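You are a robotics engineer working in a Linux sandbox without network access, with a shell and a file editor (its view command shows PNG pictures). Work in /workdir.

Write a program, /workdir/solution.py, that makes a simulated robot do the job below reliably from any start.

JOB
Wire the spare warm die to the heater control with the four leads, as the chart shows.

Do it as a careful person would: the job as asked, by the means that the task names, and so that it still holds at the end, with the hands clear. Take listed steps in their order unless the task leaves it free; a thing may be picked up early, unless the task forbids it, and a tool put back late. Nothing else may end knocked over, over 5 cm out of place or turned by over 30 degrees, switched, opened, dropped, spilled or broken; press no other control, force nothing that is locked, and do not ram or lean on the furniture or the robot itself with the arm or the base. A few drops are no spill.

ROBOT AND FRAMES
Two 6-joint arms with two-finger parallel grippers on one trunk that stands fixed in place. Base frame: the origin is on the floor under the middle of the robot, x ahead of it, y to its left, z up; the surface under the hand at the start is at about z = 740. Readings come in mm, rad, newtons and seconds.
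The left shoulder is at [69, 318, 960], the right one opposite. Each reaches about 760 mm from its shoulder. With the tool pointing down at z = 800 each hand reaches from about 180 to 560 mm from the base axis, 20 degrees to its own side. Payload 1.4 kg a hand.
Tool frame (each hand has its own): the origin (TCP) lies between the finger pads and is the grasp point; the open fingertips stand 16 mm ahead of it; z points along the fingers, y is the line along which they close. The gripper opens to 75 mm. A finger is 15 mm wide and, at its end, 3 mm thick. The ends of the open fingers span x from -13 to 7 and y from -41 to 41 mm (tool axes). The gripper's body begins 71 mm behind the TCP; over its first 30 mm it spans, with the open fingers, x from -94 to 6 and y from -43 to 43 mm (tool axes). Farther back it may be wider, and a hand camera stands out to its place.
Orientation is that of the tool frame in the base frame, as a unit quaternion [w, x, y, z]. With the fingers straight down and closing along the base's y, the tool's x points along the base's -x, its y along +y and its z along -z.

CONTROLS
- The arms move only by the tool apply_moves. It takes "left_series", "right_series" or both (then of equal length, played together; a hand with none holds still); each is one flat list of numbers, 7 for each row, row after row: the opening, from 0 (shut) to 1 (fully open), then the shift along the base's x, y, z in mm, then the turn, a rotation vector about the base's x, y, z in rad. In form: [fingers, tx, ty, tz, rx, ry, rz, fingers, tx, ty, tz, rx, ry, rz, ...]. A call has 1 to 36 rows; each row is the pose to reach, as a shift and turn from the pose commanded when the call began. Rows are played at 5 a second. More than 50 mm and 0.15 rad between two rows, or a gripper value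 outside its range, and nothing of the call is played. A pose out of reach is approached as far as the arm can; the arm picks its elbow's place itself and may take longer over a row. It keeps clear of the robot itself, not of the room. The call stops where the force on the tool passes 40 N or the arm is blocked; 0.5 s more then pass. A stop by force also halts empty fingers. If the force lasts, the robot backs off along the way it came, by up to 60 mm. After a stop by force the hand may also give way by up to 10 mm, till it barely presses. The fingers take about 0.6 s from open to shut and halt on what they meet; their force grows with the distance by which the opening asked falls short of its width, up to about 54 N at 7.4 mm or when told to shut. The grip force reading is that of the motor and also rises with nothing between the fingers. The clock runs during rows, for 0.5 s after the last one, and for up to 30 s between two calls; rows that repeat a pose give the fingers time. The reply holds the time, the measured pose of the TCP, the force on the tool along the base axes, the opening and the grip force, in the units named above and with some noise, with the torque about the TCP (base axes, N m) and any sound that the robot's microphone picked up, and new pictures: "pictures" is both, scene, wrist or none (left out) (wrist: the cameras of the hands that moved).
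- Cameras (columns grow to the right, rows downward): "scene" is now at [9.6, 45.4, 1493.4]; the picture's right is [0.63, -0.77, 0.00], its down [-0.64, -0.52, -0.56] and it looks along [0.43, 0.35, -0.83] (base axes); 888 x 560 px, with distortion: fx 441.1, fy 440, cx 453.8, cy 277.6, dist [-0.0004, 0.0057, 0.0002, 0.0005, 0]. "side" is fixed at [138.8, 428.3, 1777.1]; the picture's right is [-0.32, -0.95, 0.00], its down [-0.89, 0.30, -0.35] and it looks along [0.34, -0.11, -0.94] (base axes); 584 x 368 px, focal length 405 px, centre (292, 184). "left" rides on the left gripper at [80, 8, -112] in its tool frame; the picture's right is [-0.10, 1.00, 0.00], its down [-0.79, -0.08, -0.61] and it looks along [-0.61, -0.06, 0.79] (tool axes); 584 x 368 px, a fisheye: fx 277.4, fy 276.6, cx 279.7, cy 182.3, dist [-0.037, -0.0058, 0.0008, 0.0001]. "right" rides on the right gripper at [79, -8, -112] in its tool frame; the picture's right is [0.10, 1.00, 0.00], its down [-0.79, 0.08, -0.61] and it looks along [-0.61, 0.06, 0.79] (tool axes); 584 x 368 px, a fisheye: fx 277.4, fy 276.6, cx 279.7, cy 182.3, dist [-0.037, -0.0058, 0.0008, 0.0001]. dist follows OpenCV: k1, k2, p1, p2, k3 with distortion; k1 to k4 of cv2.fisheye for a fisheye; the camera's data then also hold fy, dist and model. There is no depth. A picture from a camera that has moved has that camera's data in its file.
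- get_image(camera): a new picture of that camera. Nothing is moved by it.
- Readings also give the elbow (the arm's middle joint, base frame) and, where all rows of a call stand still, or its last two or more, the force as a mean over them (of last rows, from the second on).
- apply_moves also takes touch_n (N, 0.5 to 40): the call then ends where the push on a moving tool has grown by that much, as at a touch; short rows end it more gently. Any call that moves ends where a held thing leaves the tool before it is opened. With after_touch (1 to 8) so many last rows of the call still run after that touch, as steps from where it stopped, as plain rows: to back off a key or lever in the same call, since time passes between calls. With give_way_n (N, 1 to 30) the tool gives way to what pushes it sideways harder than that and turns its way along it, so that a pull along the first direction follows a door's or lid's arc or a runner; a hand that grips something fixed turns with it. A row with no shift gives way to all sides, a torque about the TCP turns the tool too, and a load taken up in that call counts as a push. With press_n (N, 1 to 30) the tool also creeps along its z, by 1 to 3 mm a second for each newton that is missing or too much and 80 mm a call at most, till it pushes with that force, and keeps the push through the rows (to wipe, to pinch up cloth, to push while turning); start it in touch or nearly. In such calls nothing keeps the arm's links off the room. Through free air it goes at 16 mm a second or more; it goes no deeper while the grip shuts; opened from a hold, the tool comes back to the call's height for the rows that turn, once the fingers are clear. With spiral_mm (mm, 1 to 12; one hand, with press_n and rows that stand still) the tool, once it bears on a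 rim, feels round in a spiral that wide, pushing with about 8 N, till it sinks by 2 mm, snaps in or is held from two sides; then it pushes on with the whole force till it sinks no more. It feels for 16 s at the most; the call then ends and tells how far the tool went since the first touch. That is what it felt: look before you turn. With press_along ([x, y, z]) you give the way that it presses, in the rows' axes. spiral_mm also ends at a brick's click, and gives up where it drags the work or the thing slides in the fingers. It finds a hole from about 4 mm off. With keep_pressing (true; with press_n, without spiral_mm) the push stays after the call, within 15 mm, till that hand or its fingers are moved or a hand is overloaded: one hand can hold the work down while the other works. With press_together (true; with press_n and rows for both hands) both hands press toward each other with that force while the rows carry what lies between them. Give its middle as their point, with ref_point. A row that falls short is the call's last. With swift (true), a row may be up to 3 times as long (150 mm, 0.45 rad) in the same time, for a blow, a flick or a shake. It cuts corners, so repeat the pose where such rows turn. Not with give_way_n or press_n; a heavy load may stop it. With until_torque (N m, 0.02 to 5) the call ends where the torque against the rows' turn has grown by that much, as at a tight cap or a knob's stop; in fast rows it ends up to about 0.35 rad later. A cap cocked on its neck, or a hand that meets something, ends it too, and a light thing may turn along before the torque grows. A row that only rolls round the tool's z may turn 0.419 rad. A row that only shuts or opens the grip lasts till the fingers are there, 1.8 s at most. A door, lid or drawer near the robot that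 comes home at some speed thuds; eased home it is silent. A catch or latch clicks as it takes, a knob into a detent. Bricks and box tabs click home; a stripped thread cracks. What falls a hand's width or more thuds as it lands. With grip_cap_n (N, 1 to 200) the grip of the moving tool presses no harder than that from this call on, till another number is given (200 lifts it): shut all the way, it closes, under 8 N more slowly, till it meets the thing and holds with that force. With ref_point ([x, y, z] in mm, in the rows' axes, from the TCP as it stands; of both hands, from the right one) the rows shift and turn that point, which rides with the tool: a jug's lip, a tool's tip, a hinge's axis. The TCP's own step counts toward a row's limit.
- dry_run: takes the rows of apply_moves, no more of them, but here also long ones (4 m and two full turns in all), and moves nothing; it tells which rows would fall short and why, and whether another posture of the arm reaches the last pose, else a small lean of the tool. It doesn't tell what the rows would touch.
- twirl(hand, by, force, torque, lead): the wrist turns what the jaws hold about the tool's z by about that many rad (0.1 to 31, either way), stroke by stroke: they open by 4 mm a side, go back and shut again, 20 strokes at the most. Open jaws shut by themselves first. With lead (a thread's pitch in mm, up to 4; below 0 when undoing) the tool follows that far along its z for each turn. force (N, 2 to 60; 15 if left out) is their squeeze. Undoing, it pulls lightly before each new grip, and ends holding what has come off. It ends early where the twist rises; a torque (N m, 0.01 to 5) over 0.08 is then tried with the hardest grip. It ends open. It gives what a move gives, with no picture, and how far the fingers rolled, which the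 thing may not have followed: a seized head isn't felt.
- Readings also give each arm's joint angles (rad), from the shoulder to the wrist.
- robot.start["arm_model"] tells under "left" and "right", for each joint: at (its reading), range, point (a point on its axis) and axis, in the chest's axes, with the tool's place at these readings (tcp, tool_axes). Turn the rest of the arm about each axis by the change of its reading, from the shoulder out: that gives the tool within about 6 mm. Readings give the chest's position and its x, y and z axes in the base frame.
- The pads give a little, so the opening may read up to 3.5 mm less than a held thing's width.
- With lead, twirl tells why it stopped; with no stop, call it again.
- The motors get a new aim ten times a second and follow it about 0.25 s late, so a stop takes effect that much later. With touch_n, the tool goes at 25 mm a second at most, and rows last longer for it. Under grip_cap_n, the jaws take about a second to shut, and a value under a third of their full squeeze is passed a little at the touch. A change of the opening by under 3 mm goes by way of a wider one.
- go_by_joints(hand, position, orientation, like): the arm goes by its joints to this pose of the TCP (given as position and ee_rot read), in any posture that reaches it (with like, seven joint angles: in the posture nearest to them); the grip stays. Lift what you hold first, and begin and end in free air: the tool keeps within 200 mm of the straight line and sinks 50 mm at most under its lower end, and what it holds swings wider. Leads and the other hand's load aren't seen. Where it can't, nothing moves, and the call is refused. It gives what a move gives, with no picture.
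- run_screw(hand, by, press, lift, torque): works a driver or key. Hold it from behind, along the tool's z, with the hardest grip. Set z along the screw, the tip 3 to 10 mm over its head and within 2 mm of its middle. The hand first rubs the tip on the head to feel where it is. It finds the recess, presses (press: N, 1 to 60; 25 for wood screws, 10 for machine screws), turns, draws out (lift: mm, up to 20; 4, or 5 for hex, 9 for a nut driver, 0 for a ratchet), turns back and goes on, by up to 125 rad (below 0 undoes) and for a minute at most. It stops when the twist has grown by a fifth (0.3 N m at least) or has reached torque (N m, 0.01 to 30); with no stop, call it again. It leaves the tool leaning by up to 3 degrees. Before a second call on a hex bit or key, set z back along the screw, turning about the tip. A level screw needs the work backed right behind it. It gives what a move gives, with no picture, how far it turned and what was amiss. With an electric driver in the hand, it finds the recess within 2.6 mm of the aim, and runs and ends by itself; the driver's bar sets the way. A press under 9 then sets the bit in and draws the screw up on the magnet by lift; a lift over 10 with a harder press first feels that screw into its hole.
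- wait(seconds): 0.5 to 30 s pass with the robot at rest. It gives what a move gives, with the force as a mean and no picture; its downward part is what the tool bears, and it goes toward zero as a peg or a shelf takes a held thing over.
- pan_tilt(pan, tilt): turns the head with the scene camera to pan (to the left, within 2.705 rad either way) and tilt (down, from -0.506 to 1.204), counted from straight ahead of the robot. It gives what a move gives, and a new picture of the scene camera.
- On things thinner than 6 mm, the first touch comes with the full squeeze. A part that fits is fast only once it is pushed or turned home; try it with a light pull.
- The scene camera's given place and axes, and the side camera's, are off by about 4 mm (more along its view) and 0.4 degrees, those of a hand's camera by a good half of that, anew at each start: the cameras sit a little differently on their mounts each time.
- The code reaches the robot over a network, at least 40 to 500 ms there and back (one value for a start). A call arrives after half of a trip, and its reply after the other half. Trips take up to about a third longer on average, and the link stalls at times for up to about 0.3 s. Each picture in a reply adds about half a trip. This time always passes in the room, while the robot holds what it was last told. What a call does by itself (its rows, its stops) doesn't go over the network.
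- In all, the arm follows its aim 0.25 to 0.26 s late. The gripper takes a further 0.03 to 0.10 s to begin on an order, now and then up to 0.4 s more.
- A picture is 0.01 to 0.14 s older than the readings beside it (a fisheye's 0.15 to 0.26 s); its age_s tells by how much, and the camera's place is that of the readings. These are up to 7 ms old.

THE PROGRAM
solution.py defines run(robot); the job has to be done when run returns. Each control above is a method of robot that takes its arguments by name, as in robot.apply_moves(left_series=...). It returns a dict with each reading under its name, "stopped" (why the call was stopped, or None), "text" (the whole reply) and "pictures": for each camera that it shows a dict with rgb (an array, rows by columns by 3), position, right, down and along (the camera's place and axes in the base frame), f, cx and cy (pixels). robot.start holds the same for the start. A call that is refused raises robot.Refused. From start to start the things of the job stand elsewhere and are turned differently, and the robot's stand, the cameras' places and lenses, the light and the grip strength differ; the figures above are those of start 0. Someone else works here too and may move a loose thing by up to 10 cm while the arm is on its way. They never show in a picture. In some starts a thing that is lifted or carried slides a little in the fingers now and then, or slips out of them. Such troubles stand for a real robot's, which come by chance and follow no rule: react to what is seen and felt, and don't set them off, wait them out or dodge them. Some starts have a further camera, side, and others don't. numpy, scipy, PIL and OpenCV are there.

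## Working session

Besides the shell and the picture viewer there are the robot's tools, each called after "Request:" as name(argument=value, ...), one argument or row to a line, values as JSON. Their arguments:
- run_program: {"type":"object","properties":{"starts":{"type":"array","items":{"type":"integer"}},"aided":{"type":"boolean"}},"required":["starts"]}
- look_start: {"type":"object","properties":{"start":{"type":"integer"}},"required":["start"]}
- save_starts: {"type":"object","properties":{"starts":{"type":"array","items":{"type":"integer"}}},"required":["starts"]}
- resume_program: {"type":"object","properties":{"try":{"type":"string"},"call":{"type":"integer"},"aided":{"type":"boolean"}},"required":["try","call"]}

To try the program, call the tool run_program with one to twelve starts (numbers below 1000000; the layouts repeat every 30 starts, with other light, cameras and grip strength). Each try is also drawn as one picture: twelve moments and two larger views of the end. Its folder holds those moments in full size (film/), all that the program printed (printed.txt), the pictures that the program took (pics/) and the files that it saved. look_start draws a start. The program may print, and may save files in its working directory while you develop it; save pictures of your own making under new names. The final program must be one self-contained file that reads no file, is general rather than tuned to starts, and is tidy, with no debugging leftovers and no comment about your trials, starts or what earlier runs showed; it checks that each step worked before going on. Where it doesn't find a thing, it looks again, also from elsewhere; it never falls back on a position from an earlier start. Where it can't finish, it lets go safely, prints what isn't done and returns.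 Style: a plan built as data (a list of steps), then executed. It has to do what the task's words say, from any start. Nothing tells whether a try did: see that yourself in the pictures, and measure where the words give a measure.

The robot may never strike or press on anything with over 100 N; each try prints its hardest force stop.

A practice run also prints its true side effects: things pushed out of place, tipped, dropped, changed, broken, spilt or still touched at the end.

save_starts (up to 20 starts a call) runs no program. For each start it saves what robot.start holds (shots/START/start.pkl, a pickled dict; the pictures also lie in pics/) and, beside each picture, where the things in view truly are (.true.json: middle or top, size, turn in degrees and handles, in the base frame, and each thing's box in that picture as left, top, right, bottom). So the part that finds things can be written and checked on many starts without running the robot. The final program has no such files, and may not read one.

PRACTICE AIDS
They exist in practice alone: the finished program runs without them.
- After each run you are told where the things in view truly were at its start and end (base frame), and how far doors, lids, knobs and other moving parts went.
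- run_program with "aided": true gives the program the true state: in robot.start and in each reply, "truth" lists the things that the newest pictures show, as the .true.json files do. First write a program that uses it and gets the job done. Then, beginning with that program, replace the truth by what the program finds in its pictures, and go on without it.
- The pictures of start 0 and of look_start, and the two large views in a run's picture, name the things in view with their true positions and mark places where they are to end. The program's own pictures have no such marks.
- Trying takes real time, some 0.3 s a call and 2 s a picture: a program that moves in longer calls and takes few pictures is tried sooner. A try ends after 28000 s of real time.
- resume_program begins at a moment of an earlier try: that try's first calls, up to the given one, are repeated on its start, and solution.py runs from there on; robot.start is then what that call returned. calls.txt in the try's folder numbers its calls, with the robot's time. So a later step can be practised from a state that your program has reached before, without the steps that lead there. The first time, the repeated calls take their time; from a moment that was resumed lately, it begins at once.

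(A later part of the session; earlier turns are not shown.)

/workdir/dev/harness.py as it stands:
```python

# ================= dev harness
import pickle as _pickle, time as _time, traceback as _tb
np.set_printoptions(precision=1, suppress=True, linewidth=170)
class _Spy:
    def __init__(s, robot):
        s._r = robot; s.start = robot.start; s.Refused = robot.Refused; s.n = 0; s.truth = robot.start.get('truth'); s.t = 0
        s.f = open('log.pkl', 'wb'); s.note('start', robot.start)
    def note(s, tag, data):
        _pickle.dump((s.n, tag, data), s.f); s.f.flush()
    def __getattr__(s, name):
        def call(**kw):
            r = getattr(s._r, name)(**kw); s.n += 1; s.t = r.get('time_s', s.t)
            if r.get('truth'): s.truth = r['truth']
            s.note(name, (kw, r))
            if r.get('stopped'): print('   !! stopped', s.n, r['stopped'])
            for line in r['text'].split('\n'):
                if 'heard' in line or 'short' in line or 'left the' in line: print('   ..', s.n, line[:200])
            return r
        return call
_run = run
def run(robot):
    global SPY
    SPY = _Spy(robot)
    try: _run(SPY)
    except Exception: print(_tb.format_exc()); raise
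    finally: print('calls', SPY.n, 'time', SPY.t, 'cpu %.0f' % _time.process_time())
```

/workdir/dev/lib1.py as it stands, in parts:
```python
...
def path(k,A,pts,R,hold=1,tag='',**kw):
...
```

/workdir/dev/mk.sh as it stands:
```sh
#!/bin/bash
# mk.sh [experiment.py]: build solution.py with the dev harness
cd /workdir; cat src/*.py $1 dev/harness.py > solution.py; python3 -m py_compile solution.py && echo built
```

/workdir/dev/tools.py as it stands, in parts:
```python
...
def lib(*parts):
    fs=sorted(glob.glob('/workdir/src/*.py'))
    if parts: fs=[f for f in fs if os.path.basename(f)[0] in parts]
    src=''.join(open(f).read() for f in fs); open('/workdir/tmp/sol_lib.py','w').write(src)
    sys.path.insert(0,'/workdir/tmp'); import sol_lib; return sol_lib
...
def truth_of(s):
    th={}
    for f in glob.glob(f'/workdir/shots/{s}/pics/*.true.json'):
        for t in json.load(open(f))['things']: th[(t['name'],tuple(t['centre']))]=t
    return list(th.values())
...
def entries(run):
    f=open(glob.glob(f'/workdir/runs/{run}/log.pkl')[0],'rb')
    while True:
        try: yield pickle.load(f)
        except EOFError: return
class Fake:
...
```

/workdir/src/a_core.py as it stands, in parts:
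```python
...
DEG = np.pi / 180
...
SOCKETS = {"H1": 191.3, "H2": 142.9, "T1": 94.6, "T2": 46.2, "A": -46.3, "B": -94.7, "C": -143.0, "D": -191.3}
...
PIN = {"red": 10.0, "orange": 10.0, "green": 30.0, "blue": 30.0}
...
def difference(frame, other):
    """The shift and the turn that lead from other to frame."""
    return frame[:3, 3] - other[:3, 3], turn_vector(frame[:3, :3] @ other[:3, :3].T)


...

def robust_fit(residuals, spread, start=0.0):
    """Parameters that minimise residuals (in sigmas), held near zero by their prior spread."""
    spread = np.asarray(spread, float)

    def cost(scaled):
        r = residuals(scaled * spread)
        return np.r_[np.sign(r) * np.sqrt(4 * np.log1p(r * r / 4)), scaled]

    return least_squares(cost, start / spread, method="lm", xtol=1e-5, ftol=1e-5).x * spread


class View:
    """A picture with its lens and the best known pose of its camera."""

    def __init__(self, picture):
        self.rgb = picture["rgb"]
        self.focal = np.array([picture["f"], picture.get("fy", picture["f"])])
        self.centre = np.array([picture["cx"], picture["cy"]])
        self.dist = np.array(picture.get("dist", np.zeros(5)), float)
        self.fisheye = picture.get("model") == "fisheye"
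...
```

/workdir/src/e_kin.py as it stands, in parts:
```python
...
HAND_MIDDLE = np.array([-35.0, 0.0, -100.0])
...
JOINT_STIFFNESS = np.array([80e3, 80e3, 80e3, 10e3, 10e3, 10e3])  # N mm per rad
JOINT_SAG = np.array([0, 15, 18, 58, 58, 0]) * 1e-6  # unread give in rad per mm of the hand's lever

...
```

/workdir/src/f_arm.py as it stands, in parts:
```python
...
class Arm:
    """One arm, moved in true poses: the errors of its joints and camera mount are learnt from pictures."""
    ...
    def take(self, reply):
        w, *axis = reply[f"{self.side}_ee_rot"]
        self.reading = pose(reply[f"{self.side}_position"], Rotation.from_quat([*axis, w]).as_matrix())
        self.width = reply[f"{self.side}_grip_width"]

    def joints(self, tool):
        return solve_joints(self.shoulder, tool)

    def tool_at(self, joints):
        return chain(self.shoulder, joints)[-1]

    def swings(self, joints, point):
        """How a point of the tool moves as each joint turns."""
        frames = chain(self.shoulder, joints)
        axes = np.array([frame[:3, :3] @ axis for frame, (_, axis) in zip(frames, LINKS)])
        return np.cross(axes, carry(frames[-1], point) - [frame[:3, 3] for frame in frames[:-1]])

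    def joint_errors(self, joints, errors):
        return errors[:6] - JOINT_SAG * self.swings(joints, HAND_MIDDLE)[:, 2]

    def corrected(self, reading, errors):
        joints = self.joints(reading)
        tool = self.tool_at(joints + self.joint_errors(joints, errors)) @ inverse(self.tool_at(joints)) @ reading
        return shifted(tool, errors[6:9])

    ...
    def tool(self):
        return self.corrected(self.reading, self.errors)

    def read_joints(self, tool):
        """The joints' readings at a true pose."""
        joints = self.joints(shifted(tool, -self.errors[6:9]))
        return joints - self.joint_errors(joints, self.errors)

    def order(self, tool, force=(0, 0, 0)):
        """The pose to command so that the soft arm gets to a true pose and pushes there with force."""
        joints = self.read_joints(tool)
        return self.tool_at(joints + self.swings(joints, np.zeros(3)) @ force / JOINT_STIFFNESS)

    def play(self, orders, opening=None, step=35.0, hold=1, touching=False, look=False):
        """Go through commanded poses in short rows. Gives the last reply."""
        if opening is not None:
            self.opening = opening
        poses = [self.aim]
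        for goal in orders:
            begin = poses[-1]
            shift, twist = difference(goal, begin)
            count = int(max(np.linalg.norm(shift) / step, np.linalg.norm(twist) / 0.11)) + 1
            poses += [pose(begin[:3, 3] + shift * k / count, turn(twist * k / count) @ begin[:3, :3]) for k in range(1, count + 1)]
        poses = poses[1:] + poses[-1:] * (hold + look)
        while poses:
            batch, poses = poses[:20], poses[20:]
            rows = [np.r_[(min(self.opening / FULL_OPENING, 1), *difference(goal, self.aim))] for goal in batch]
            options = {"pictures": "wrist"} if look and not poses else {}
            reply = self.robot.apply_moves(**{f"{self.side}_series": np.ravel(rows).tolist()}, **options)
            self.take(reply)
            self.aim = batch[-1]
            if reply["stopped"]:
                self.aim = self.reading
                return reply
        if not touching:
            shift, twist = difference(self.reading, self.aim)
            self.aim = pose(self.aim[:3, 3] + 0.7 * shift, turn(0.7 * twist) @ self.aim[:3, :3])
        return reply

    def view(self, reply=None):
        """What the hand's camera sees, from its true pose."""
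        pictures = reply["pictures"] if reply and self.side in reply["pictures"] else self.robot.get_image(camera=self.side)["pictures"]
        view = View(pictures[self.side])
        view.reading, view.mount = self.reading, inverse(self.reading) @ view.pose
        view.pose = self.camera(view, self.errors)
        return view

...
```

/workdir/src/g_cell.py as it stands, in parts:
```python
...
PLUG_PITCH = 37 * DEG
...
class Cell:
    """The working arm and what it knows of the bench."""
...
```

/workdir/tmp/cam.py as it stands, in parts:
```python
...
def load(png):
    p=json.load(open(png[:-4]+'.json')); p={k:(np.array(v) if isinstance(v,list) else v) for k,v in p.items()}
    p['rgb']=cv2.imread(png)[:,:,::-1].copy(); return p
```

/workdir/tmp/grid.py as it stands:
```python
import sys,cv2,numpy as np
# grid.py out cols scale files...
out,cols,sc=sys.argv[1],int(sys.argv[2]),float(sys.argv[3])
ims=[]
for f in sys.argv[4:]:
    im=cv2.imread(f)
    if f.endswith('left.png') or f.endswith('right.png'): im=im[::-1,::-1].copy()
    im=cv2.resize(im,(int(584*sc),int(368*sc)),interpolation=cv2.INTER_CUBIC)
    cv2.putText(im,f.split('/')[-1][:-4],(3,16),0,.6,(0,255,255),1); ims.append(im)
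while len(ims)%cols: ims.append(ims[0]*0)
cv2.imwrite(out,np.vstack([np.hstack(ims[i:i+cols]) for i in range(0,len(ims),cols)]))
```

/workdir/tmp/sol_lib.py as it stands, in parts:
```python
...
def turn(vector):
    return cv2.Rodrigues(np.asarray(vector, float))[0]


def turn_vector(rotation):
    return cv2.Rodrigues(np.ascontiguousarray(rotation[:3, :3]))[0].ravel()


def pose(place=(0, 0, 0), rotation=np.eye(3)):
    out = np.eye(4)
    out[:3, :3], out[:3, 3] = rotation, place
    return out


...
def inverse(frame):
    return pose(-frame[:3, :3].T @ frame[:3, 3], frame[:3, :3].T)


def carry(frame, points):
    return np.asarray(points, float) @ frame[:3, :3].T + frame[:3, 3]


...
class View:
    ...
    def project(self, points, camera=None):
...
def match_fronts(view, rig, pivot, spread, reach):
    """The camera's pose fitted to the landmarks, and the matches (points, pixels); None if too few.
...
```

```bash
cd /workdir; cat > tmp/m3.py <<'EOF'
import sys; sys.path.insert(0,'/workdir/dev')
from tools import *
S=lib()
E=list(entries(sys.argv[1]))
st=E[0][2]; arm=S.Arm(Fake(st),'left'); C=arm.reading.copy(); rows=[]
qprev=arm.joints(C); rprev=qprev
for n,tag,d in E:
    if tag=='apply_moves' and 'left_series' in d[0]:
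        R=np.reshape(d[0]['left_series'],(-1,7)); P=[S.pose(C[:3,3]+r[1:4],S.turn(r[4:])@C[:3,:3]) for r in R]
        C=P[-1]; arm.take(d[1]); qs=np.array([qprev]+[arm.joints(p) for p in P]); q=qs[-1]; qr=arm.joints(arm.reading)
        last=np.zeros(6)
        for a in qs[::-1]:
            dq=q-a; last=np.where((last==0)&(np.abs(dq)>0.02),dq,last)
        last=np.where(last==0,q-qprev,last)
        print(n,'err',((qr-q)*1000).round(0).astype(int),'cmd move',(last*1000).round(0).astype(int),'moved',((qr-rprev)*1000).round(0).astype(int),'xyz',(arm.reading[:3,3]-C[:3,3]).round(1))
        rows.append(np.r_[n,qr-q,last,q]); qprev=q; rprev=qr
np.save('tmp/fr.npy',rows)
EOF
python3 tmp/m3.py 014_start13 | sed -n 1,62p
```

```text
1 err [-5  2 -2  1 -4  2] cmd move [ 39 -25  20 -20   8 -47] moved [ 745 -234   67  -41    4 -887] xyz [0.3 0.4 0.1]
2 err [ 3  2 -3  2  2  7] cmd move [ 40 -25  12  -8   1 -47] moved [ 126  -38   11   -6    8 -136] xyz [-0.5  0.   0.3]
7 err [ 0 -7 -3  7 -4  1] cmd move [-49  20  21 -25 -21 -20] moved [-1669   341   252  -840   -34   -53] xyz [-0.5  0.8  2.5]
8 err [ 6 -5  2 -2  5  6] cmd move [-49  20  20 -25  -5  -9] moved [-289   63   50 -159    4   -3] xyz [0.3 1.7 1.3]
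9 err [  4   2 -14   6   8   6] cmd move [-80  46  28 -74 -88 -27] moved [-401  292 -119 -159 -434 -135] xyz [ 3.4 -0.8  2. ]
10 err [-1  0  0  0 -3  3] cmd move [ 45  25 -33  38  57  97] moved [ 796   41 -358  854 1016 1751] xyz [-0.1  0.1 -0.3]
11 err [-7 -2 -9  2 -3 -6] cmd move [ 45  43  42 -85  57  97] moved [  39   85   68 -131   58   88] xyz [ 2.9 -1.1  2.4]
12 err [  1 -11   0   3   3   5] cmd move [  26   70   39 -109  -23  -95] moved [  130   -96   292  -744  -102 -1324] xyz [0.9 0.6 4.3]
13 err [ 1 10 -6 -4  4  1] cmd move [-82 -51  45  60 -95 -38] moved [-406 -305  189  388 -473 -189] xyz [ 2.  -0.2 -1.3]
14 err [-3 -9  1  3  3 -1] cmd move [ -25   38   32  -70  -40 -100] moved [ -399   332  -368   255  -636 -1601] xyz [-0.2 -1.5  2.6]
15 err [  1 -15  10   3  -3  -4] cmd move [-25  36  30 -66  37  43] moved [ -96   75 -106  262  143  342] xyz [-1.5  1.4  3.3]
16 err [-8 -1  0 -2 -6 -4] cmd move [ 33 -42 -23  57  38  97] moved [ 610  -28  -32   52  719 1835] xyz [ 0.6 -1.3  0.2]
17 err [-1 -1 -3 -1 -2  2] cmd move [ 33  36  30 -67  38  97] moved [170  35  29 -70 196 490] xyz [1.5 0.6 0.7]
18 err [ 10 -18   3  12  11  12] cmd move [ -27   84   40 -123  -36  -99] moved [ -289  -242   497 -1103  -386 -1080] xyz [-1.1  2.7  4.9]
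19 err [ 2 -6 -2  1  3  5] cmd move [-73  51  29 -80 -63 -94] moved [-737    4  -69  300 -633 -944] xyz [ 1.3 -0.4  2.3]
20 err [ 0  0  5  0 -4  2] cmd move [ 99 -39 -22  32  22  35] moved [1586 -449 -188  764  346  556] xyz [-1.4 -0.6 -1.2]
21 err [12  5  2 -5  5 17] cmd move [ 99 -39 -23  33  22  35] moved [1005 -191  -59  320  229  363] xyz [-2.8  0.2 -1.3]
23 err [ 4 -4  0 -2  5  8] cmd move [-48  31  15 -36 -38 -31] moved [-1174   695    14  -902  -459  -770] xyz [-0.2  1.3  1.6]
24 err [ 6 -9 -1 13  7  6] cmd move [ -48   79   38 -117  -38  -31] moved [ -95  132   38 -176  -37  -66] xyz [-2.1  0.5  2.9]
25 err [  4 -12   9   6   7   4] cmd move [ -9  47 -25 -40 -30 -34] moved [-12  91 -14 -47 -30 -70] xyz [-2.6 -1.4  1.8]
26 err [ 3 -8 10 -3  6  3] cmd move [  1  10  -8   2  -6 -12] moved [  1  14  -7  -6  -7 -13] xyz [-1.8 -0.9  0.8]
27 err [ -3 -30   2  10 -14  -2] cmd move [  1  29  10 -26  11   1] moved [ -5  34   2 -22  -9  -4] xyz [ 2.   2.7 11.7]
28 err [ -2 -31   4   5 -17   2] cmd move [0 0 0 0 0 0] moved [ 1 -1  2 -5 -4  4] xyz [ 1.4  3.6 12. ]
29 err [ 4  8  0 -6 -4 -5] cmd move [-20 -22  21 -31  30  48] moved [-344 -263  110  -32  506  801] xyz [-0.2  2.1 -2.4]
30 err [-1 -6 -1  3 -6 -3] cmd move [-20  55  39 -71  31  48] moved [-106   64   89 -210  152  240] xyz [0.7 0.5 2.4]
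31 err [-2 -8  7 -4 -3 -2] cmd move [-10  22 -49  46  -4  -3] moved [-10  20 -41  38  -2  -2] xyz [-0.3 -0.3  1.8]
32 err [  1  -4   7 -13  -1   1] cmd move [ -3  17 -36  24  -2  -2] moved [  0  22 -36  15   1   2] xyz [0.7 0.7 0.9]
33 err [ 2 -1  4 -9  0  2] cmd move [-1 -3 -1  8 -2 -2] moved [ 0  0 -4 13 -1 -2] xyz [ 0.2  0.9 -0. ]
34 err [ 2  1  5 -9  1  3] cmd move [-1 -3  1 -1 -1 -1] moved [-1  0  1 -1  0 -1] xyz [-0.2  0.9 -1. ]
35 err [ 3  3  5 -9  2  3] cmd move [-1 -2  0  0 -1 -1] moved [ 0 -1  1 -1  0  0] xyz [-0.8  0.9 -1.9]
36 err [  2 -10   9  -3   6   3] cmd move [ -4  18 -35  14  -3  -4] moved [ -5   5 -31  20   1  -4] xyz [-1.1 -0.3  1.9]
37 err [ 4 -3  7  7  5  4] cmd move [ -4  21 -36  15  -2  -3] moved [ -2  28 -38  25  -2  -2] xyz [-3.7  0.2 -1.5]
38 err [ 3 -2  6  9  2  2] cmd move [ -2  13 -23   9  -1  -2] moved [ -3  13 -24  11  -4  -4] xyz [-3.9  0.4 -1.6]
39 err [ 1 -7 10 17 -3  0] cmd move [ -2  13 -22   9  -1  -2] moved [ -4   7 -17  17  -6  -4] xyz [-6.6 -0.2 -1.5]
40 err [  3  -4  22  73 -11   1] cmd move [ -3   0 -21 -26   6   0] moved [-2  3 -9  6 -2  1] xyz [-23.8  -1.3 -12.6]
41 err [  5   6  31 115 -16   5] cmd move [ -3   0 -21 -26   6   0] moved [ -1  10 -12  -9   1   4] xyz [-37.4  -1.9 -25.9]
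42 err [  7  -1  37 125 -13   5] cmd move [ -2  14 -24  10  -1  -2] moved [  0   7 -18  20   2  -2] xyz [-40.8  -1.9 -25.6]
43 err [ 10   3  45 189 -19   5] cmd move [ -3  -1 -19 -26   6   0] moved [  0   3 -11  12  -1   1] xyz [-57.   -2.1 -39.1]
44 err [ 11   5  61 240 -29   2] cmd move [ -3  -3 -16 -26   6   0] moved [-2  0  0 -2 -3 -3] xyz [-72.1  -3.  -53.9]
45 err [ 14  10  71 296 -31   4] cmd move [ -3  -3 -15 -27   6   0] moved [ 1  2 -6  3  3  2] xyz [-85.9  -2.8 -69.6]
46 err [ 18  15  79 358 -35   5] cmd move [ -3  -2 -17 -26   6   0] moved [ 0  2 -9  9  2  2] xyz [-99.2  -2.7 -86.1]
47 err [ 5 -2  2 17 -5  2] cmd move [ 17  23  23  23 -21  -1] moved [  5  -7  30 -29  -5  -5] xyz [-4.7  2.2 -1.5]
48 err [ -1 -12 -20 -88   8   2] cmd move [  5  10  24  26 -13  -1] moved [-1  0  2  3  1 -1] xyz [30.   4.1 18.1]
49 err [ 0 -3  6 13 -6  1] cmd move [ -5 -10 -24 -28  13   1] moved [-4 -1  2 -7 -2  1] xyz [-4.6  0.2 -1.5]
50 err [ 1 -3  2  9 -1  3] cmd move [0 0 0 0 0 0] moved [ 1  0 -4 -4  5  1] xyz [-2.3  0.4 -0. ]
51 err [ -4   5   4 -13  -1   0] cmd move [  9 -65  32  35   5   8] moved [   5 -122   70   43    5    5] xyz [ 0.9 -1.3 -1.9]
52 err [-8  3 10 -7 -1 -3] cmd move [ 49 -35 -58  28 -20 -22] moved [ 866 -439  -98  733  -52  -68] xyz [ 1.9 -2.3 -3.8]
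53 err [ 6  5  2 -5  3 10] cmd move [ 97 -35   6  55 -23 -22] moved [ 885 -313   -2  499  -49  -53] xyz [-1.5  0.7 -1.5]
55 err [ 5  2 -4  1  0 -1] cmd move [-49  26  24 -23  22  21] moved [-924  243   77 -439  138  186] xyz [-0.6  1.6  0.7]
56 err [ 2 -5 -7 11 -1  0] cmd move [-49  26  24 -24  22  21] moved [-973  249   86 -456  147  208] xyz [0.1 1.  3.1]
57 err [ 4 -2 -2  4 -1 -2] cmd move [ -48   91   39 -129   22   21] moved [-532  236   91 -392   82  112] xyz [1.1 1.3 0.9]
58 err [ 4 -5  4 -2 -2  0] cmd move [ -4  46  11 -47   6  14] moved [  -4   87   17 -102    5   16] xyz [0.8 1.8 0.9]
59 err [ 2 -5  7 -9 -4  2] cmd move [ 0  8 -1 -2  4  7] moved [-2  8  2 -9  2  9] xyz [0.9 1.4 0.6]
60 err [  6 -33   0  12  11   1] cmd move [  1  34   8 -28  -5  -2] moved [  4  38   0 -17  10  -2] xyz [ 4.  -1.6 11.7]
61 err [  4 -31  -3  15   7  -2] cmd move [0 0 0 0 0 0] moved [-2  1 -3  3 -4 -4] xyz [ 4.2 -2.  11.6]
62 err [ 0 -5 -2  3  8  5] cmd move [ 38  51  23 -74 -31 -45] moved [ 301 -167  -29   85 -485 -717] xyz [ 0.7 -1.5  2.2]
63 err [-1 -2 -1  1  5  3] cmd move [  0  55  17 -73   0   0] moved [  0  58  19 -75  -2  -2] xyz [ 0.2 -1.1  0.9]
64 err [-2 -1  4 -6 -1 -1] cmd move [ 10  22 -54  46  -5   2] moved [  8  23 -49  39 -11  -2] xyz [-0.4 -0.9 -0.3]
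65 err [-2  0 -1 -1 -1 -3] cmd move [  5  19 -36  17   3   4] moved [  5  20 -42  22   2   2] xyz [ 0.6 -1.1  0.5]
66 err [-3 -5  7 -4 -3 -7] cmd move [  5  24 -39  15   3   6] moved [  4  18 -30  12   2   2] xyz [-1.1 -1.   0.6]
67 err [-5 -5 10 -5 -3 -7] cmd move [  3  18 -31  13   2   2] moved [  1  18 -29  12   1   3] xyz [-2.1 -1.6 -0.1]
68 err [-3 -9 10  7  0 -7] cmd move [  2  15 -27  11   1   2] moved [  4  12 -27  23   5   2] xyz [-4.  -1.3  0.4]
```

```bash
cd /workdir; cat > tmp/m4.py <<'EOF'
import sys; sys.path.insert(0,'/workdir/dev')
from tools import *
S=lib()
for run in ('013_start13','014_start13'):
  E=list(entries(run))
  for n,tag,d in E:
    if tag=='start': st=d
    if tag=='state': rig,err,aim=d
  arm=S.Arm(Fake(st),'left'); arm.errors=err
  for n,tag,d in E:
    if tag=='apply_moves' and 'left' in d[1]['pictures'] and n>28:
        r=d[1]; arm.take(r); v=arm.view(r)
        if arm.tool[0,3]<460 or n>90: continue
        for reach,sp in ((5,(2,.3*S.DEG)),(8,(2,.1*S.DEG)),(8,(4,1*S.DEG)),(8,(10,5*S.DEG))):
            m=S.match_fronts(v,rig,arm.tool[:3,3],sp,reach)
            if m is None: print(n,reach,'none'); continue
            trim=m[0]@S.inverse(v.pose); print(n,reach,len(m[1]),S.carry(trim,arm.tool[:3,3])-arm.tool[:3,3],S.turn_vector(trim)/S.DEG,'rms',np.sqrt(((v.project(m[1],m[0])-m[2])**2).mean()).round(2), 'raw',(v.project(m[1])-m[2]).mean(0))
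EOF
python3 tmp/m4.py
```

```text
31 5 none
31 8 17 [ 0.1   1.47 -0.11] [-0.04 -0.02  0.02] rms 0.2 raw [ 1.44 -0.18]
31 8 17 [ 0.1   1.44 -0.96] [-0.04 -0.71  0.03] rms 0.19 raw [ 1.44 -0.18]
31 8 17 [ 0.1   1.44 -1.42] [-0.04 -1.07  0.03] rms 0.19 raw [ 1.44 -0.19]
30 5 6 [ 0.  0. -0.] [0. 0. 0.] rms 0.47 raw [0.58 0.29]
30 8 16 [-0.48  1.24  0.07] [-0.08 -0.02  0.03] rms 0.14 raw [ 1.13 -0.05]
30 8 16 [-0.49  1.22 -0.86] [-0.08 -0.77  0.03] rms 0.1 raw [ 1.13 -0.05]
30 8 16 [-0.5   1.21 -1.34] [-0.08 -1.15  0.03] rms 0.09 raw [ 1.13 -0.05]
31 5 none
31 8 16 [ 0.26  1.11 -0.4 ] [-0.05 -0.03  0.04] rms 0.14 raw [ 1.1  -0.43]
31 8 16 [ 0.25  1.06 -1.35] [-0.05 -0.87  0.05] rms 0.1 raw [ 1.1  -0.43]
31 8 16 [ 0.26  1.07 -1.8 ] [-0.05 -1.26  0.05] rms 0.09 raw [ 1.1  -0.44]
36 5 6 [-0.  0. -0.] [0. 0. 0.] rms 0.53 raw [0.72 0.03]
36 8 16 [ 0.2   1.01 -0.16] [-0.07 -0.03  0.01] rms 0.15 raw [ 0.96 -0.16]
36 8 16 [ 0.15  1.01 -0.92] [-0.08 -0.86  0.01] rms 0.11 raw [ 0.96 -0.16]
36 8 16 [ 0.14  1.   -1.22] [-0.08 -1.19  0.01] rms 0.1 raw [ 0.96 -0.16]
38 5 none
38 8 16 [ 0.32  1.28 -0.26] [-0.06 -0.03  0.03] rms 0.16 raw [ 1.29 -0.26]
38 8 16 [ 0.32  1.25 -0.88] [-0.06 -0.88  0.04] rms 0.11 raw [ 1.29 -0.26]
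38 8 16 [ 0.32  1.25 -1.1 ] [-0.06 -1.17  0.04] rms 0.11 raw [ 1.29 -0.27]
51 5 none
51 8 18 [ 0.66 -1.28  0.06] [-0.02 -0.03 -0.13] rms 0.21 raw [-1.5   0.53]
51 8 18 [ 0.34 -1.08 -0.64] [-0.05 -0.84 -0.23] rms 0.17 raw [-1.5   0.52]
51 8 18 [ 0.2  -1.09 -0.88] [-0.04 -1.13 -0.23] rms 0.18 raw [-1.5   0.52]
63 5 none
63 8 16 [ 0.26 -1.76 -0.45] [-0.03 -0.03 -0.14] rms 0.21 raw [-1.86 -0.21]
63 8 16 [ 0.07 -1.56 -1.45] [-0.05 -0.83 -0.24] rms 0.14 raw [-1.86 -0.21]
63 8 16 [ 0.11 -1.58 -1.9 ] [-0.05 -1.17 -0.24] rms 0.14 raw [-1.86 -0.21]
64 5 none
64 8 18 [ 0.32 -1.81 -0.33] [-0.04 -0.03 -0.17] rms 0.24 raw [-2.11 -0.01]
64 8 18 [-0.02 -1.59 -1.16] [-0.06 -0.82 -0.31] rms 0.18 raw [-2.11 -0.01]
64 8 18 [ 0.01 -1.61 -1.5 ] [-0.05 -1.1  -0.31] rms 0.18 raw [-2.11 -0.01]
66 5 none
66 8 18 [ 0.4  -1.91 -0.1 ] [-0.03 -0.03 -0.14] rms 0.23 raw [-2.1   0.26]
66 8 18 [ 0.22 -1.8  -0.84] [-0.04 -0.91 -0.23] rms 0.17 raw [-2.1   0.26]
66 8 18 [ 0.24 -1.8  -1.09] [-0.04 -1.18 -0.23] rms 0.16 raw [-2.1   0.26]
68 5 none
68 8 18 [ 0.28 -2.1  -0.18] [-0.05 -0.03 -0.16] rms 0.24 raw [-2.33  0.12]
68 8 18 [ 0.1  -1.98 -0.74] [-0.06 -0.87 -0.26] rms 0.18 raw [-2.33  0.12]
68 8 18 [ 0.11 -1.99 -0.92] [-0.06 -1.09 -0.26] rms 0.18 raw [-2.34  0.12]
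81 5 15 [ 0. -0.  0.] [0. 0. 0.] rms 0.44 raw [-0.39  0.37]
81 8 19 [ 0.53 -0.35  0.14] [-0.05 -0.05 -0.02] rms 0.21 raw [-0.48  0.38]
81 8 19 [ 0.12 -0.32 -0.59] [-0.05 -0.92 -0.05] rms 0.16 raw [-0.48  0.38]
81 8 19 [ 0.04 -0.32 -0.79] [-0.05 -1.14 -0.06] rms 0.16 raw [-0.49  0.38]
```

```bash
cd /workdir; python3 - <<'EOF'
p='src/a_core.py'; s=open(p).read()
old=s[s.index("def robust_fit"):s.index("class View")]
new='''def robust_fit(residuals, spread, start=0.0):
    """Parameters that minimise residuals (in sigmas), held near zero by their prior spread."""
    spread = np.asarray(spread, float)

    def cost(change):
        r = residuals(start + change * spread)
        return np.r_[np.sign(r) * np.sqrt(4 * np.log1p(r * r / 4)), start / spread + change]

    return start + least_squares(cost, np.zeros(len(spread)), method="lm", xtol=1e-5, ftol=1e-5).x * spread


'''
s=s.replace(old,new); open(p,'w').write(s)
p='src/e_kin.py'; s=open(p).read()
s=s.replace("JOINT_SAG = np.array([0, 15, 18, 58, 58, 0]) * 1e-6  # unread give in rad per mm of the hand's lever","JOINT_GIVE = np.array([0.75, 0.75, 0.9, 2.9, 2.9, 2.9]) * 1e-6  # rad per N mm that the readings do not show\nHAND_WEIGHT = 20.0")
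open(p,'w').write(s)
p='src/f_arm.py'; s=open(p).read()
s=s.replace("errors[:6] - JOINT_SAG * self.swings(joints, HAND_MIDDLE)[:, 2]","errors[:6] - JOINT_GIVE * HAND_WEIGHT * self.swings(joints, HAND_MIDDLE)[:, 2]")
s=s.replace('''    def order(self, tool, force=(0, 0, 0)):
        """The pose to command so that the soft arm gets to a true pose and pushes there with force."""
        joints = self.read_joints(tool)
        return self.tool_at(joints + self.swings(joints, np.zeros(3)) @ force / JOINT_STIFFNESS)
''','''    def order(self, tool, force=(0, 0, 0), point=(0, 0, 0)):
        """The pose to command so that the soft arm gets to a true pose and pushes with force at a point of the tool."""
        joints = self.read_joints(tool)
        return self.tool_at(joints + self.swings(joints, point) @ force * (1 / JOINT_STIFFNESS + JOINT_GIVE))

    @property
    def loaded_tool(self):
        """The true pose while the arm pushes on something."""
        joints = self.joints(self.reading)
        give = JOINT_GIVE * JOINT_STIFFNESS * (joints - self.joints(self.aim))
        return self.corrected(self.tool_at(joints + give), self.errors)
''')
s=s.replace("touching=False, look=False):","touching=False, look=False, **options):").replace('''            options = {"pictures": "wrist"} if look and not poses else {}
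''','''            if look and not poses:
                options["pictures"] = "wrist"
''')
open(p,'w').write(s)
EOF
cat > dev/x3.py <<'EOF'
def tplug(colour,near):
    t=[t for t in SPY.truth if t['name']==colour+' plug']
    if not t: return None
    t=min(t,key=lambda t:np.linalg.norm(np.array(t['centre'])-near)); return t['centre'],t['tilt']
def state(run,tag='state'):
    f=open(f'/workdir/runs/{run}/log.pkl','rb')
    while True:
        n,t,d=_pickle.load(f)
        if t==tag: return d
def run(robot):
    c=Cell(robot); arm=c.arm; c.rig,arm.errors,_=state('014_start13'); arm.opening=0
    colour,socket='blue','T2'
    held=pose([0.1,-0.2,15.5],turn(Y*(np.pi-PLUG_PITCH)).T)
    seat=lambda d:c.rig@pose((d-PIN[colour]-14,SOCKETS[socket],45))
    r=arm.play([arm.order(seat(-12)@inverse(held))],look=True)
    v=arm.view(r); m=match_fronts(v,c.rig,arm.tool[:3,3],(2,.15*DEG),5); trim=m[0]@inverse(v.pose)
    goal=lambda d:inverse(trim)@seat(d)@inverse(held)
    tip=lambda:carry(inverse(seat(0))@trim@arm.loaded_tool@held,[14+PIN[colour],0,0])-[14+PIN[colour],0,0]
    for d in (-8,-4): arm.play([arm.order(goal(d))]); print('  tip',tip(),tplug(colour,arm.tool[:3,3]))
    f=0; opts={}
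    for i in range(30):
        before=tip()[0]; d=min(before+AHEAD,PIN[colour]+2)
        if before>6 and CAP: opts={'grip_cap_n':CAP}
        wig=[pose(carry(seat(0),[44,0,0]))@pose(rotation=turn(c.rig[:3,1]*a*DEG))@pose(-carry(seat(0),[44,0,0])) for a in ((WIG,WIG,-WIG,-WIG,0) if WIG and before>6 else (0,))]
        r=arm.play([arm.order(w@goal(d),c.rig[:3,0]*f,held[:3,3]) for w in wig],step=8,touching=True,hold=0,**opts)
        print('   push',f,tip(),difference(arm.loaded_tool,goal(d))[1]/DEG,r['left_contact_force'],tplug(colour,arm.tool[:3,3]))
        if 'snap' in r['text'] or f>14: break
        if tip()[0]-before<1: f+=2
        elif tip()[0]-before>3.5: f=max(f-2,0)
    d=tip()[0]
    for f in (0,-5,0):
        r=arm.play([arm.order(goal(d),c.rig[:3,0]*f,held[:3,3])],step=12,touching=True); print('   pull',f,tip(),tplug(colour,arm.tool[:3,3]))
AHEAD,CAP,WIG=3,0,0
EOF
dev/mk.sh dev/x3.py
```

```text
built
```

Request:
resume_program(
  try="014_start13",
  call=30,
  aided=true,
)

```text
start 13: the program ran to its end; ended at 131 s after 26 calls; force stops 0; side effects: hl blue lead a is still touched; picture: runs/015_start13/film.png
truly, at the start (base frame, mm): red lead middle [437.0, 281.0, 743.0]; red plug middle [438.0, 521.0, 747.0], turned 128.0 degrees; red plug middle [438.0, 41.0, 747.0], turned -137.0 degrees; orange lead middle [314.0, 273.0, 743.0]; orange plug middle [338.0, 511.0, 747.0], turned 111.0 degrees; orange plug middle [291.0, 34.0, 747.0], turned -135.0 degrees; green lead middle [494.0, 444.0, 743.0]; green plug middle [472.0, 693.0, 747.0], turned 83.0 degrees; green plug middle [515.0, 195.0, 747.0], turned -80.0 degrees; blue lead middle [370.0, 368.0, 743.0]; blue plug middle [355.0, 618.0, 747.0], turned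 71.0 degrees; blue plug middle [383.0, 119.0, 747.0], turned -68.0 degrees
truly, at the end (base frame, mm): red lead middle [437.0, 281.0, 743.0]; red plug middle [438.0, 521.0, 747.0], turned 128.0 degrees; red plug middle [438.0, 41.0, 747.0], turned -137.0 degrees; orange lead middle [299.0, 273.0, 743.0]; orange plug middle [337.0, 509.0, 747.0], turned -144.0 degrees; orange plug middle [291.0, 34.0, 747.0], turned 156.0 degrees; green lead middle [494.0, 444.0, 743.0]; green plug middle [472.0, 693.0, 747.0], turned 83.0 degrees; green plug middle [515.0, 195.0, 747.0], turned -80.0 degrees; blue lead middle [370.0, 274.0, 752.0]; blue plug middle [535.0, 376.0, 785.0], turned -167.0 degrees; blue plug middle [398.0, 66.0, 747.0], turned -115.0 degrees; wiring chart middle [773.0, 296.0, 903.0], turned -98.0 degrees
  tip [-6.8  0.7 -0.1] ([497.0, 378.0, 785.0], 91)
  tip [-4.4  0.2  0.2] ([499.0, 377.0, 785.0], 91)
   push 0 [-1.   0.7  0.3] [-0.   0.1  0.1] [3.4, 1.5, -1.3] ([503.0, 377.0, 786.0], 91)
   push 0 [ 0.6 -0.5 -0.8] [ 0.1  0.2 -0.1] [-6.8, 0.1, 1.6] ([504.0, 376.0, 785.0], 91)
   push 0 [ 1.8 -0.4  0.3] [ 0.1  0.1 -0.1] [-2.0, 0.1, 0.1] ([506.0, 376.0, 786.0], 91)
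   push 0 [ 3.9 -0.4 -1. ] [ 0.   0.1 -0.1] [-1.6, 0.2, 1.4] ([508.0, 376.0, 785.0], 91)
   push 0 [ 4.6 -0.7 -0.7] [-0.1  0.3 -0.1] [-3.3, 0.6, -0.3] ([508.0, 376.0, 785.0], 90)
   push 2 [ 8.4 -0.7 -0.4] [ 0.3  0.2 -0. ] [-0.1, 0.1, -0.3] ([512.0, 376.0, 785.0], 90)
   push 0 [10.7 -0.7 -1.2] [ 0.3  0.5 -0. ] [-2.7, 0.4, 2.0] ([514.0, 376.0, 785.0], 90)
   push 0 [11.4 -0.9 -1.1] [ 0.3  0.6 -0. ] [-2.7, -0.3, 1.1] ([515.0, 376.0, 785.0], 90)
   push 2 [12.8 -0.7 -1.4] [ 0.1  0.6 -0. ] [-5.6, -0.1, 1.2] ([516.0, 376.0, 785.0], 90)
   push 2 [12.6  1.5 -1.3] [0.1 0.9 0.2] [-0.6, -0.3, 2.5] ([517.0, 376.0, 785.0], 90)
   push 4 [14.2 -1.  -1.3] [ 0.1  0.4 -0. ] [-6.2, -1.2, -0.1] ([518.0, 376.0, 785.0], 90)
   push 4 [16.9 -1.  -1.6] [ 0.   0.4 -0.2] [-11.6, -2.0, 0.5] ([521.0, 376.0, 785.0], 90)
   push 4 [19.  -0.8 -1.3] [-0.1  0.5 -0.1] [-6.8, -0.3, -1.4] ([523.0, 376.0, 785.0], 90)
   push 4 [19.4 -1.  -1.5] [-0.1  0.8 -0.1] [-8.2, 0.2, 1.5] ([523.0, 376.0, 785.0], 90)
   push 6 [19.7 -0.8 -1.8] [ 0.   0.8 -0.2] [-10.4, -1.7, 1.2] ([524.0, 376.0, 785.0], 90)
   push 8 [19.7 -0.9 -1.5] [ 0.2  0.7 -0.2] [-11.8, -1.9, -0.6] ([524.0, 376.0, 785.0], 90)
   push 10 [20.7 -0.9 -1.9] [ 0.1  0.5 -0.2] [-11.4, -0.1, 0.7] ([525.0, 376.0, 785.0], 90)
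   !! stopped 21 stopped in row 3 (left hand): the arm was blocked; the commanded pose is now the measured one
   push 12 [21.1  0.  -0.7] [ 0.1  0.5 -0.1] [1.3, -0.4, -1.1] ([525.0, 376.0, 785.0], 90)
   !! stopped 22 stopped in row 17 (left hand): the arm was blocked; the commanded pose is now the measured one
   push 14 [27.6 -0.1 -0.9] [ 0.2 -0.6 -0.3] [-0.4, -0.3, -0.6] ([531.0, 376.0, 784.0], 91)
   .. 23 heard: snap
   push 12 [30.7 -1.1 -2. ] [ 0.2 -0.5 -0.6] [-15.0, -1.5, 1.0] ([535.0, 376.0, 785.0], 91)
   pull 0 [31.5 -0.8 -0.9] ([535.0, 376.0, 785.0], 91)
   pull -5 [31.1  1.3 -0.3] ([535.0, 376.0, 785.0], 91)
   pull 0 [31.2 -0.1 -0.7] ([535.0, 376.0, 785.0], 91)
calls 26 time 130.9 cpu 1
```

```bash
cd /workdir; sed -i 's/hold=0,\*\*opts/hold=1,**opts/; s/if tip()\[0\]-before<1: f+=2/if tip()[0]-before<1.5: f+=3/; s/or f>14/or f>22/; s/>3.5: f=max(f-2,0)/>5: f=max(f-2,0)/; s/^AHEAD,CAP,WIG=.*/AHEAD,CAP,WIG=4,0,0/' dev/x3.py; dev/mk.sh dev/x3.py
```

```text
built
```

Request:
resume_program(
  try="014_start13",
  call=30,
  aided=true,
)

```text
start 13: the program ran to its end; ended at 121 s after 20 calls; force stops 0; side effects: hl blue lead a is still touched; picture: runs/016_start13/film.png
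truly, at the start (base frame, mm): red lead middle [437.0, 281.0, 743.0]; red plug middle [438.0, 521.0, 747.0], turned 128.0 degrees; red plug middle [438.0, 41.0, 747.0], turned -137.0 degrees; orange lead middle [314.0, 273.0, 743.0]; orange plug middle [338.0, 511.0, 747.0], turned 111.0 degrees; orange plug middle [291.0, 34.0, 747.0], turned -135.0 degrees; green lead middle [494.0, 444.0, 743.0]; green plug middle [472.0, 693.0, 747.0], turned 83.0 degrees; green plug middle [515.0, 195.0, 747.0], turned -80.0 degrees; blue lead middle [370.0, 368.0, 743.0]; blue plug middle [355.0, 618.0, 747.0], turned 71.0 degrees; blue plug middle [383.0, 119.0, 747.0], turned -68.0 degrees
truly, at the end (base frame, mm): red lead middle [437.0, 281.0, 743.0]; red plug middle [438.0, 521.0, 747.0], turned 128.0 degrees; red plug middle [438.0, 41.0, 747.0], turned -137.0 degrees; orange lead middle [299.0, 273.0, 743.0]; orange plug middle [337.0, 509.0, 747.0], turned -138.0 degrees; orange plug middle [291.0, 34.0, 747.0], turned 160.0 degrees; green lead middle [494.0, 444.0, 743.0]; green plug middle [472.0, 693.0, 747.0], turned 83.0 degrees; green plug middle [515.0, 195.0, 747.0], turned -80.0 degrees; blue lead middle [370.0, 273.0, 752.0]; blue plug middle [535.0, 376.0, 785.0], turned -167.0 degrees; blue plug middle [398.0, 66.0, 747.0], turned -115.0 degrees; wiring chart middle [773.0, 296.0, 903.0], turned -98.0 degrees
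  tip [-6.8  0.8 -0.1] ([497.0, 378.0, 785.0], 91)
  tip [-4.4  0.2  0.2] ([499.0, 377.0, 785.0], 91)
   push 0 [-0.1  0.4  0.1] [0.  0.2 0. ] [-1.2, 0.8, 0.0] ([504.0, 377.0, 786.0], 91)
   push 0 [ 3.1 -0.6  0.2] [-0.1  0.2 -0.1] [-1.2, 0.8, -0.1] ([507.0, 376.0, 785.0], 90)
   push 0 [ 4.7 -0.4 -0.9] [0.  0.3 0. ] [-1.5, 0.1, -0.5] ([508.0, 376.0, 785.0], 90)
   push 0 [ 6.4 -0.6 -1. ] [-0.1  0.3 -0.1] [-2.1, -0.4, 0.7] ([510.0, 376.0, 785.0], 90)
   push 0 [ 8.4 -0.6 -0.9] [-0.1  0.4 -0.1] [-2.6, 0.4, 0.1] ([512.0, 376.0, 785.0], 90)
   push 0 [10.2 -1.  -0.9] [-0.1  0.3 -0.1] [-2.9, 0.3, 0.5] ([514.0, 376.0, 785.0], 90)
   push 0 [11.3 -0.7 -1.1] [0.  0.4 0. ] [-2.9, 0.6, 2.1] ([515.0, 376.0, 785.0], 90)
   push 3 [12.5 -0.7 -1.1] [ 0.   0.6 -0.1] [-5.0, -0.9, 0.4] ([516.0, 376.0, 785.0], 90)
   push 6 [18.3 -0.7 -1.7] [ 0.2 -0.1 -0.1] [-6.7, -0.3, -1.1] ([522.0, 376.0, 785.0], 91)
   push 4 [19.  -0.8 -1.6] [-0.   0.4  0. ] [-3.4, 0.2, 0.1] ([523.0, 376.0, 785.0], 90)
   push 7 [20.  -1.3 -1.8] [ 0.2  0.6 -0.1] [-13.3, -0.7, -0.3] ([524.0, 376.0, 785.0], 90)
   push 10 [21.  -1.  -1.8] [-0.   0.8 -0.1] [-9.1, -0.5, 0.4] ([525.0, 376.0, 785.0], 90)
   push 13 [28.5 -0.9 -1.9] [ 0.2 -0.4 -0.4] [-18.9, -3.0, -0.4] ([533.0, 376.0, 785.0], 91)
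   .. 17 heard: snap
   push 11 [30.7 -1.2 -2.3] [ 0.3  0.1 -0.2] [-12.4, -0.6, -0.5] ([535.0, 376.0, 785.0], 91)
   pull 0 [31.5 -0.2 -1.4] ([535.0, 376.0, 785.0], 90)
   pull -5 [31.4  1.3 -0.9] ([535.0, 376.0, 785.0], 90)
   pull 0 [31.3  0.2 -1.2] ([535.0, 376.0, 785.0], 91)
calls 20 time 121.2 cpu 1
```

```bash
cd /workdir/runs/014_start13/pics; python3 /workdir/tmp/grid.py /workdir/tmp/a.png 4 0.68 112_left.png 119_left.png 120_left.png 122_left.png 124_left.png 126_left.png 135_left.png 138_left.png 139_left.png 141_left.png 143_left.png 145_left.png; python3 - <<'EOF'
import cv2,numpy as np
ims=[cv2.resize(cv2.imread(f'{n}_scene.png')[190:450,290:690],None,fx=1,fy=1) for n in (109,121,123,130,140,142,148,148)]
a=cv2.imread('/workdir/tmp/a.png'); b=np.vstack([np.hstack(ims[:4]),np.hstack(ims[4:])])[:,:a.shape[1]]
cv2.imwrite('/workdir/tmp/a.png',np.vstack([a,b]))
EOF
```

```text
(no output)
```

View /workdir/tmp/a.png

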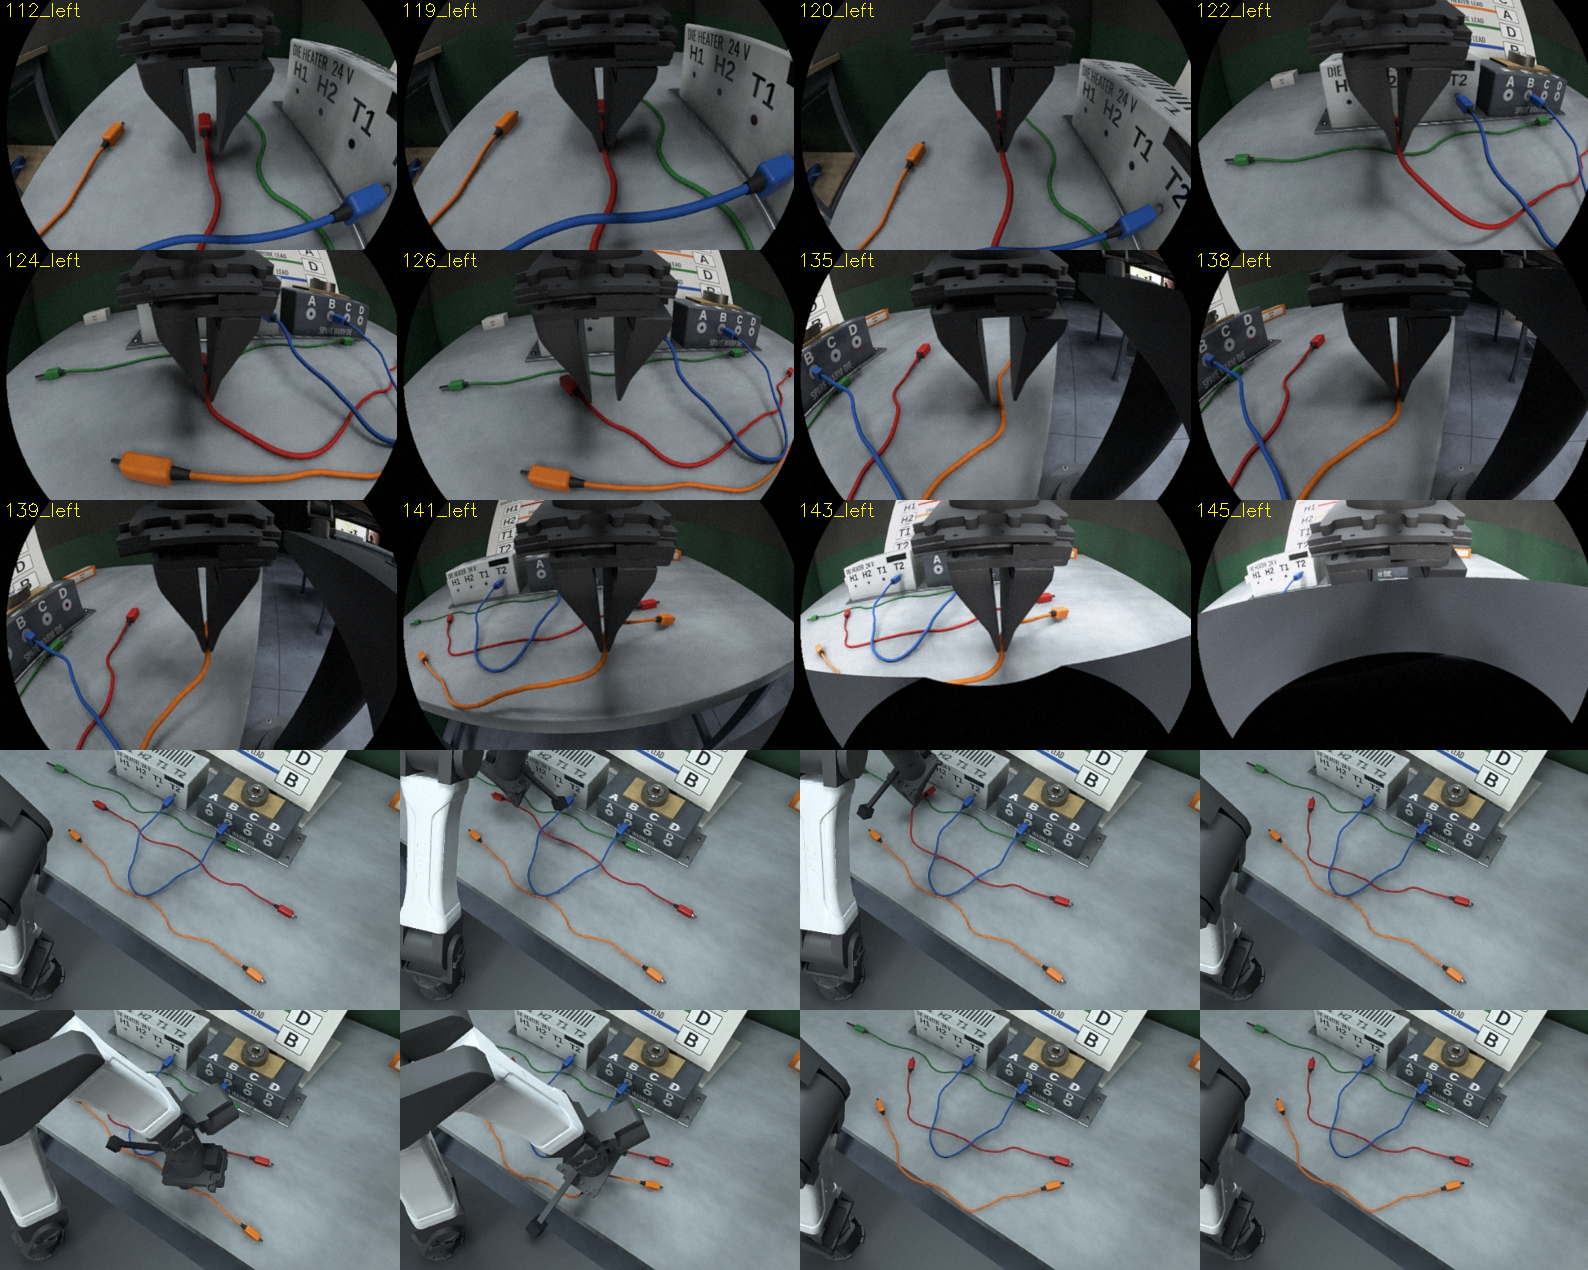

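```bash
cd /workdir; cat > tmp/c1.py <<'EOF'
import sys; sys.path.insert(0,'/workdir/dev')
from tools import *
S=lib(); ims=[]
for s in range(30):
    t=[t for t in truth_of(s) if 'chart' in t['name']]
    print(s,[(x['centre'],x.get('size'),x.get('yaw'),x.get('tilt')) for x in t][:1],end='; ')
for run in ('014_start13','012_start5','012_start15','012_start29'):
    fs=sorted(glob.glob(f'runs/{run}/pics/*scene.png')); print(run,[f[-13:] for f in fs][:5])
EOF
python3 tmp/c1.py; python3 tmp/grid.py tmp/a.png 2 1.5 runs/014_start13/pics/008_scene.png $(for r in 5 15 29; do ls runs/012_start$r/pics/*scene.png | tail -1; done)
```

```text
0 []; 1 []; 2 []; 3 [([611.0, 403.0, 903.0], [420.0, 193.0, 325.0], -51.0, 0)]; 4 []; 5 []; 6 []; 7 []; 8 []; 9 []; 10 []; 11 []; 12 []; 13 []; 14 []; 15 [([687.0, 336.0, 903.0], [420.0, 193.0, 325.0], -54.0, 0)]; 16 [([629.0, 394.0, 903.0], [420.0, 193.0, 325.0], -44.0, 0)]; 17 []; 18 []; 19 [([645.0, 397.0, 903.0], [420.0, 193.0, 325.0], -51.0, 0)]; 20 []; 21 []; 22 []; 23 []; 24 [([516.0, 469.0, 903.0], [420.0, 193.0, 325.0], -46.0, 0)]; 25 [([730.0, 346.0, 903.0], [420.0, 193.0, 325.0], -49.0, 0)]; 26 [([743.0, 343.0, 903.0], [420.0, 193.0, 325.0], -89.0, 0)]; 27 []; 28 [([651.0, 351.0, 903.0], [420.0, 193.0, 325.0], -48.0, 0)]; 29 [([644.0, 357.0, 903.0], [420.0, 193.0, 325.0], -42.0, 0)]; 014_start13 ['000_scene.png', '007_scene.png', '008_scene.png', '032_scene.png', '073_scene.png']
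012_start5 ['000_scene.png', '008_scene.png']
012_start15 ['000_scene.png', '006_scene.png']
012_start29 ['000_scene.png', '005_scene.png']
```

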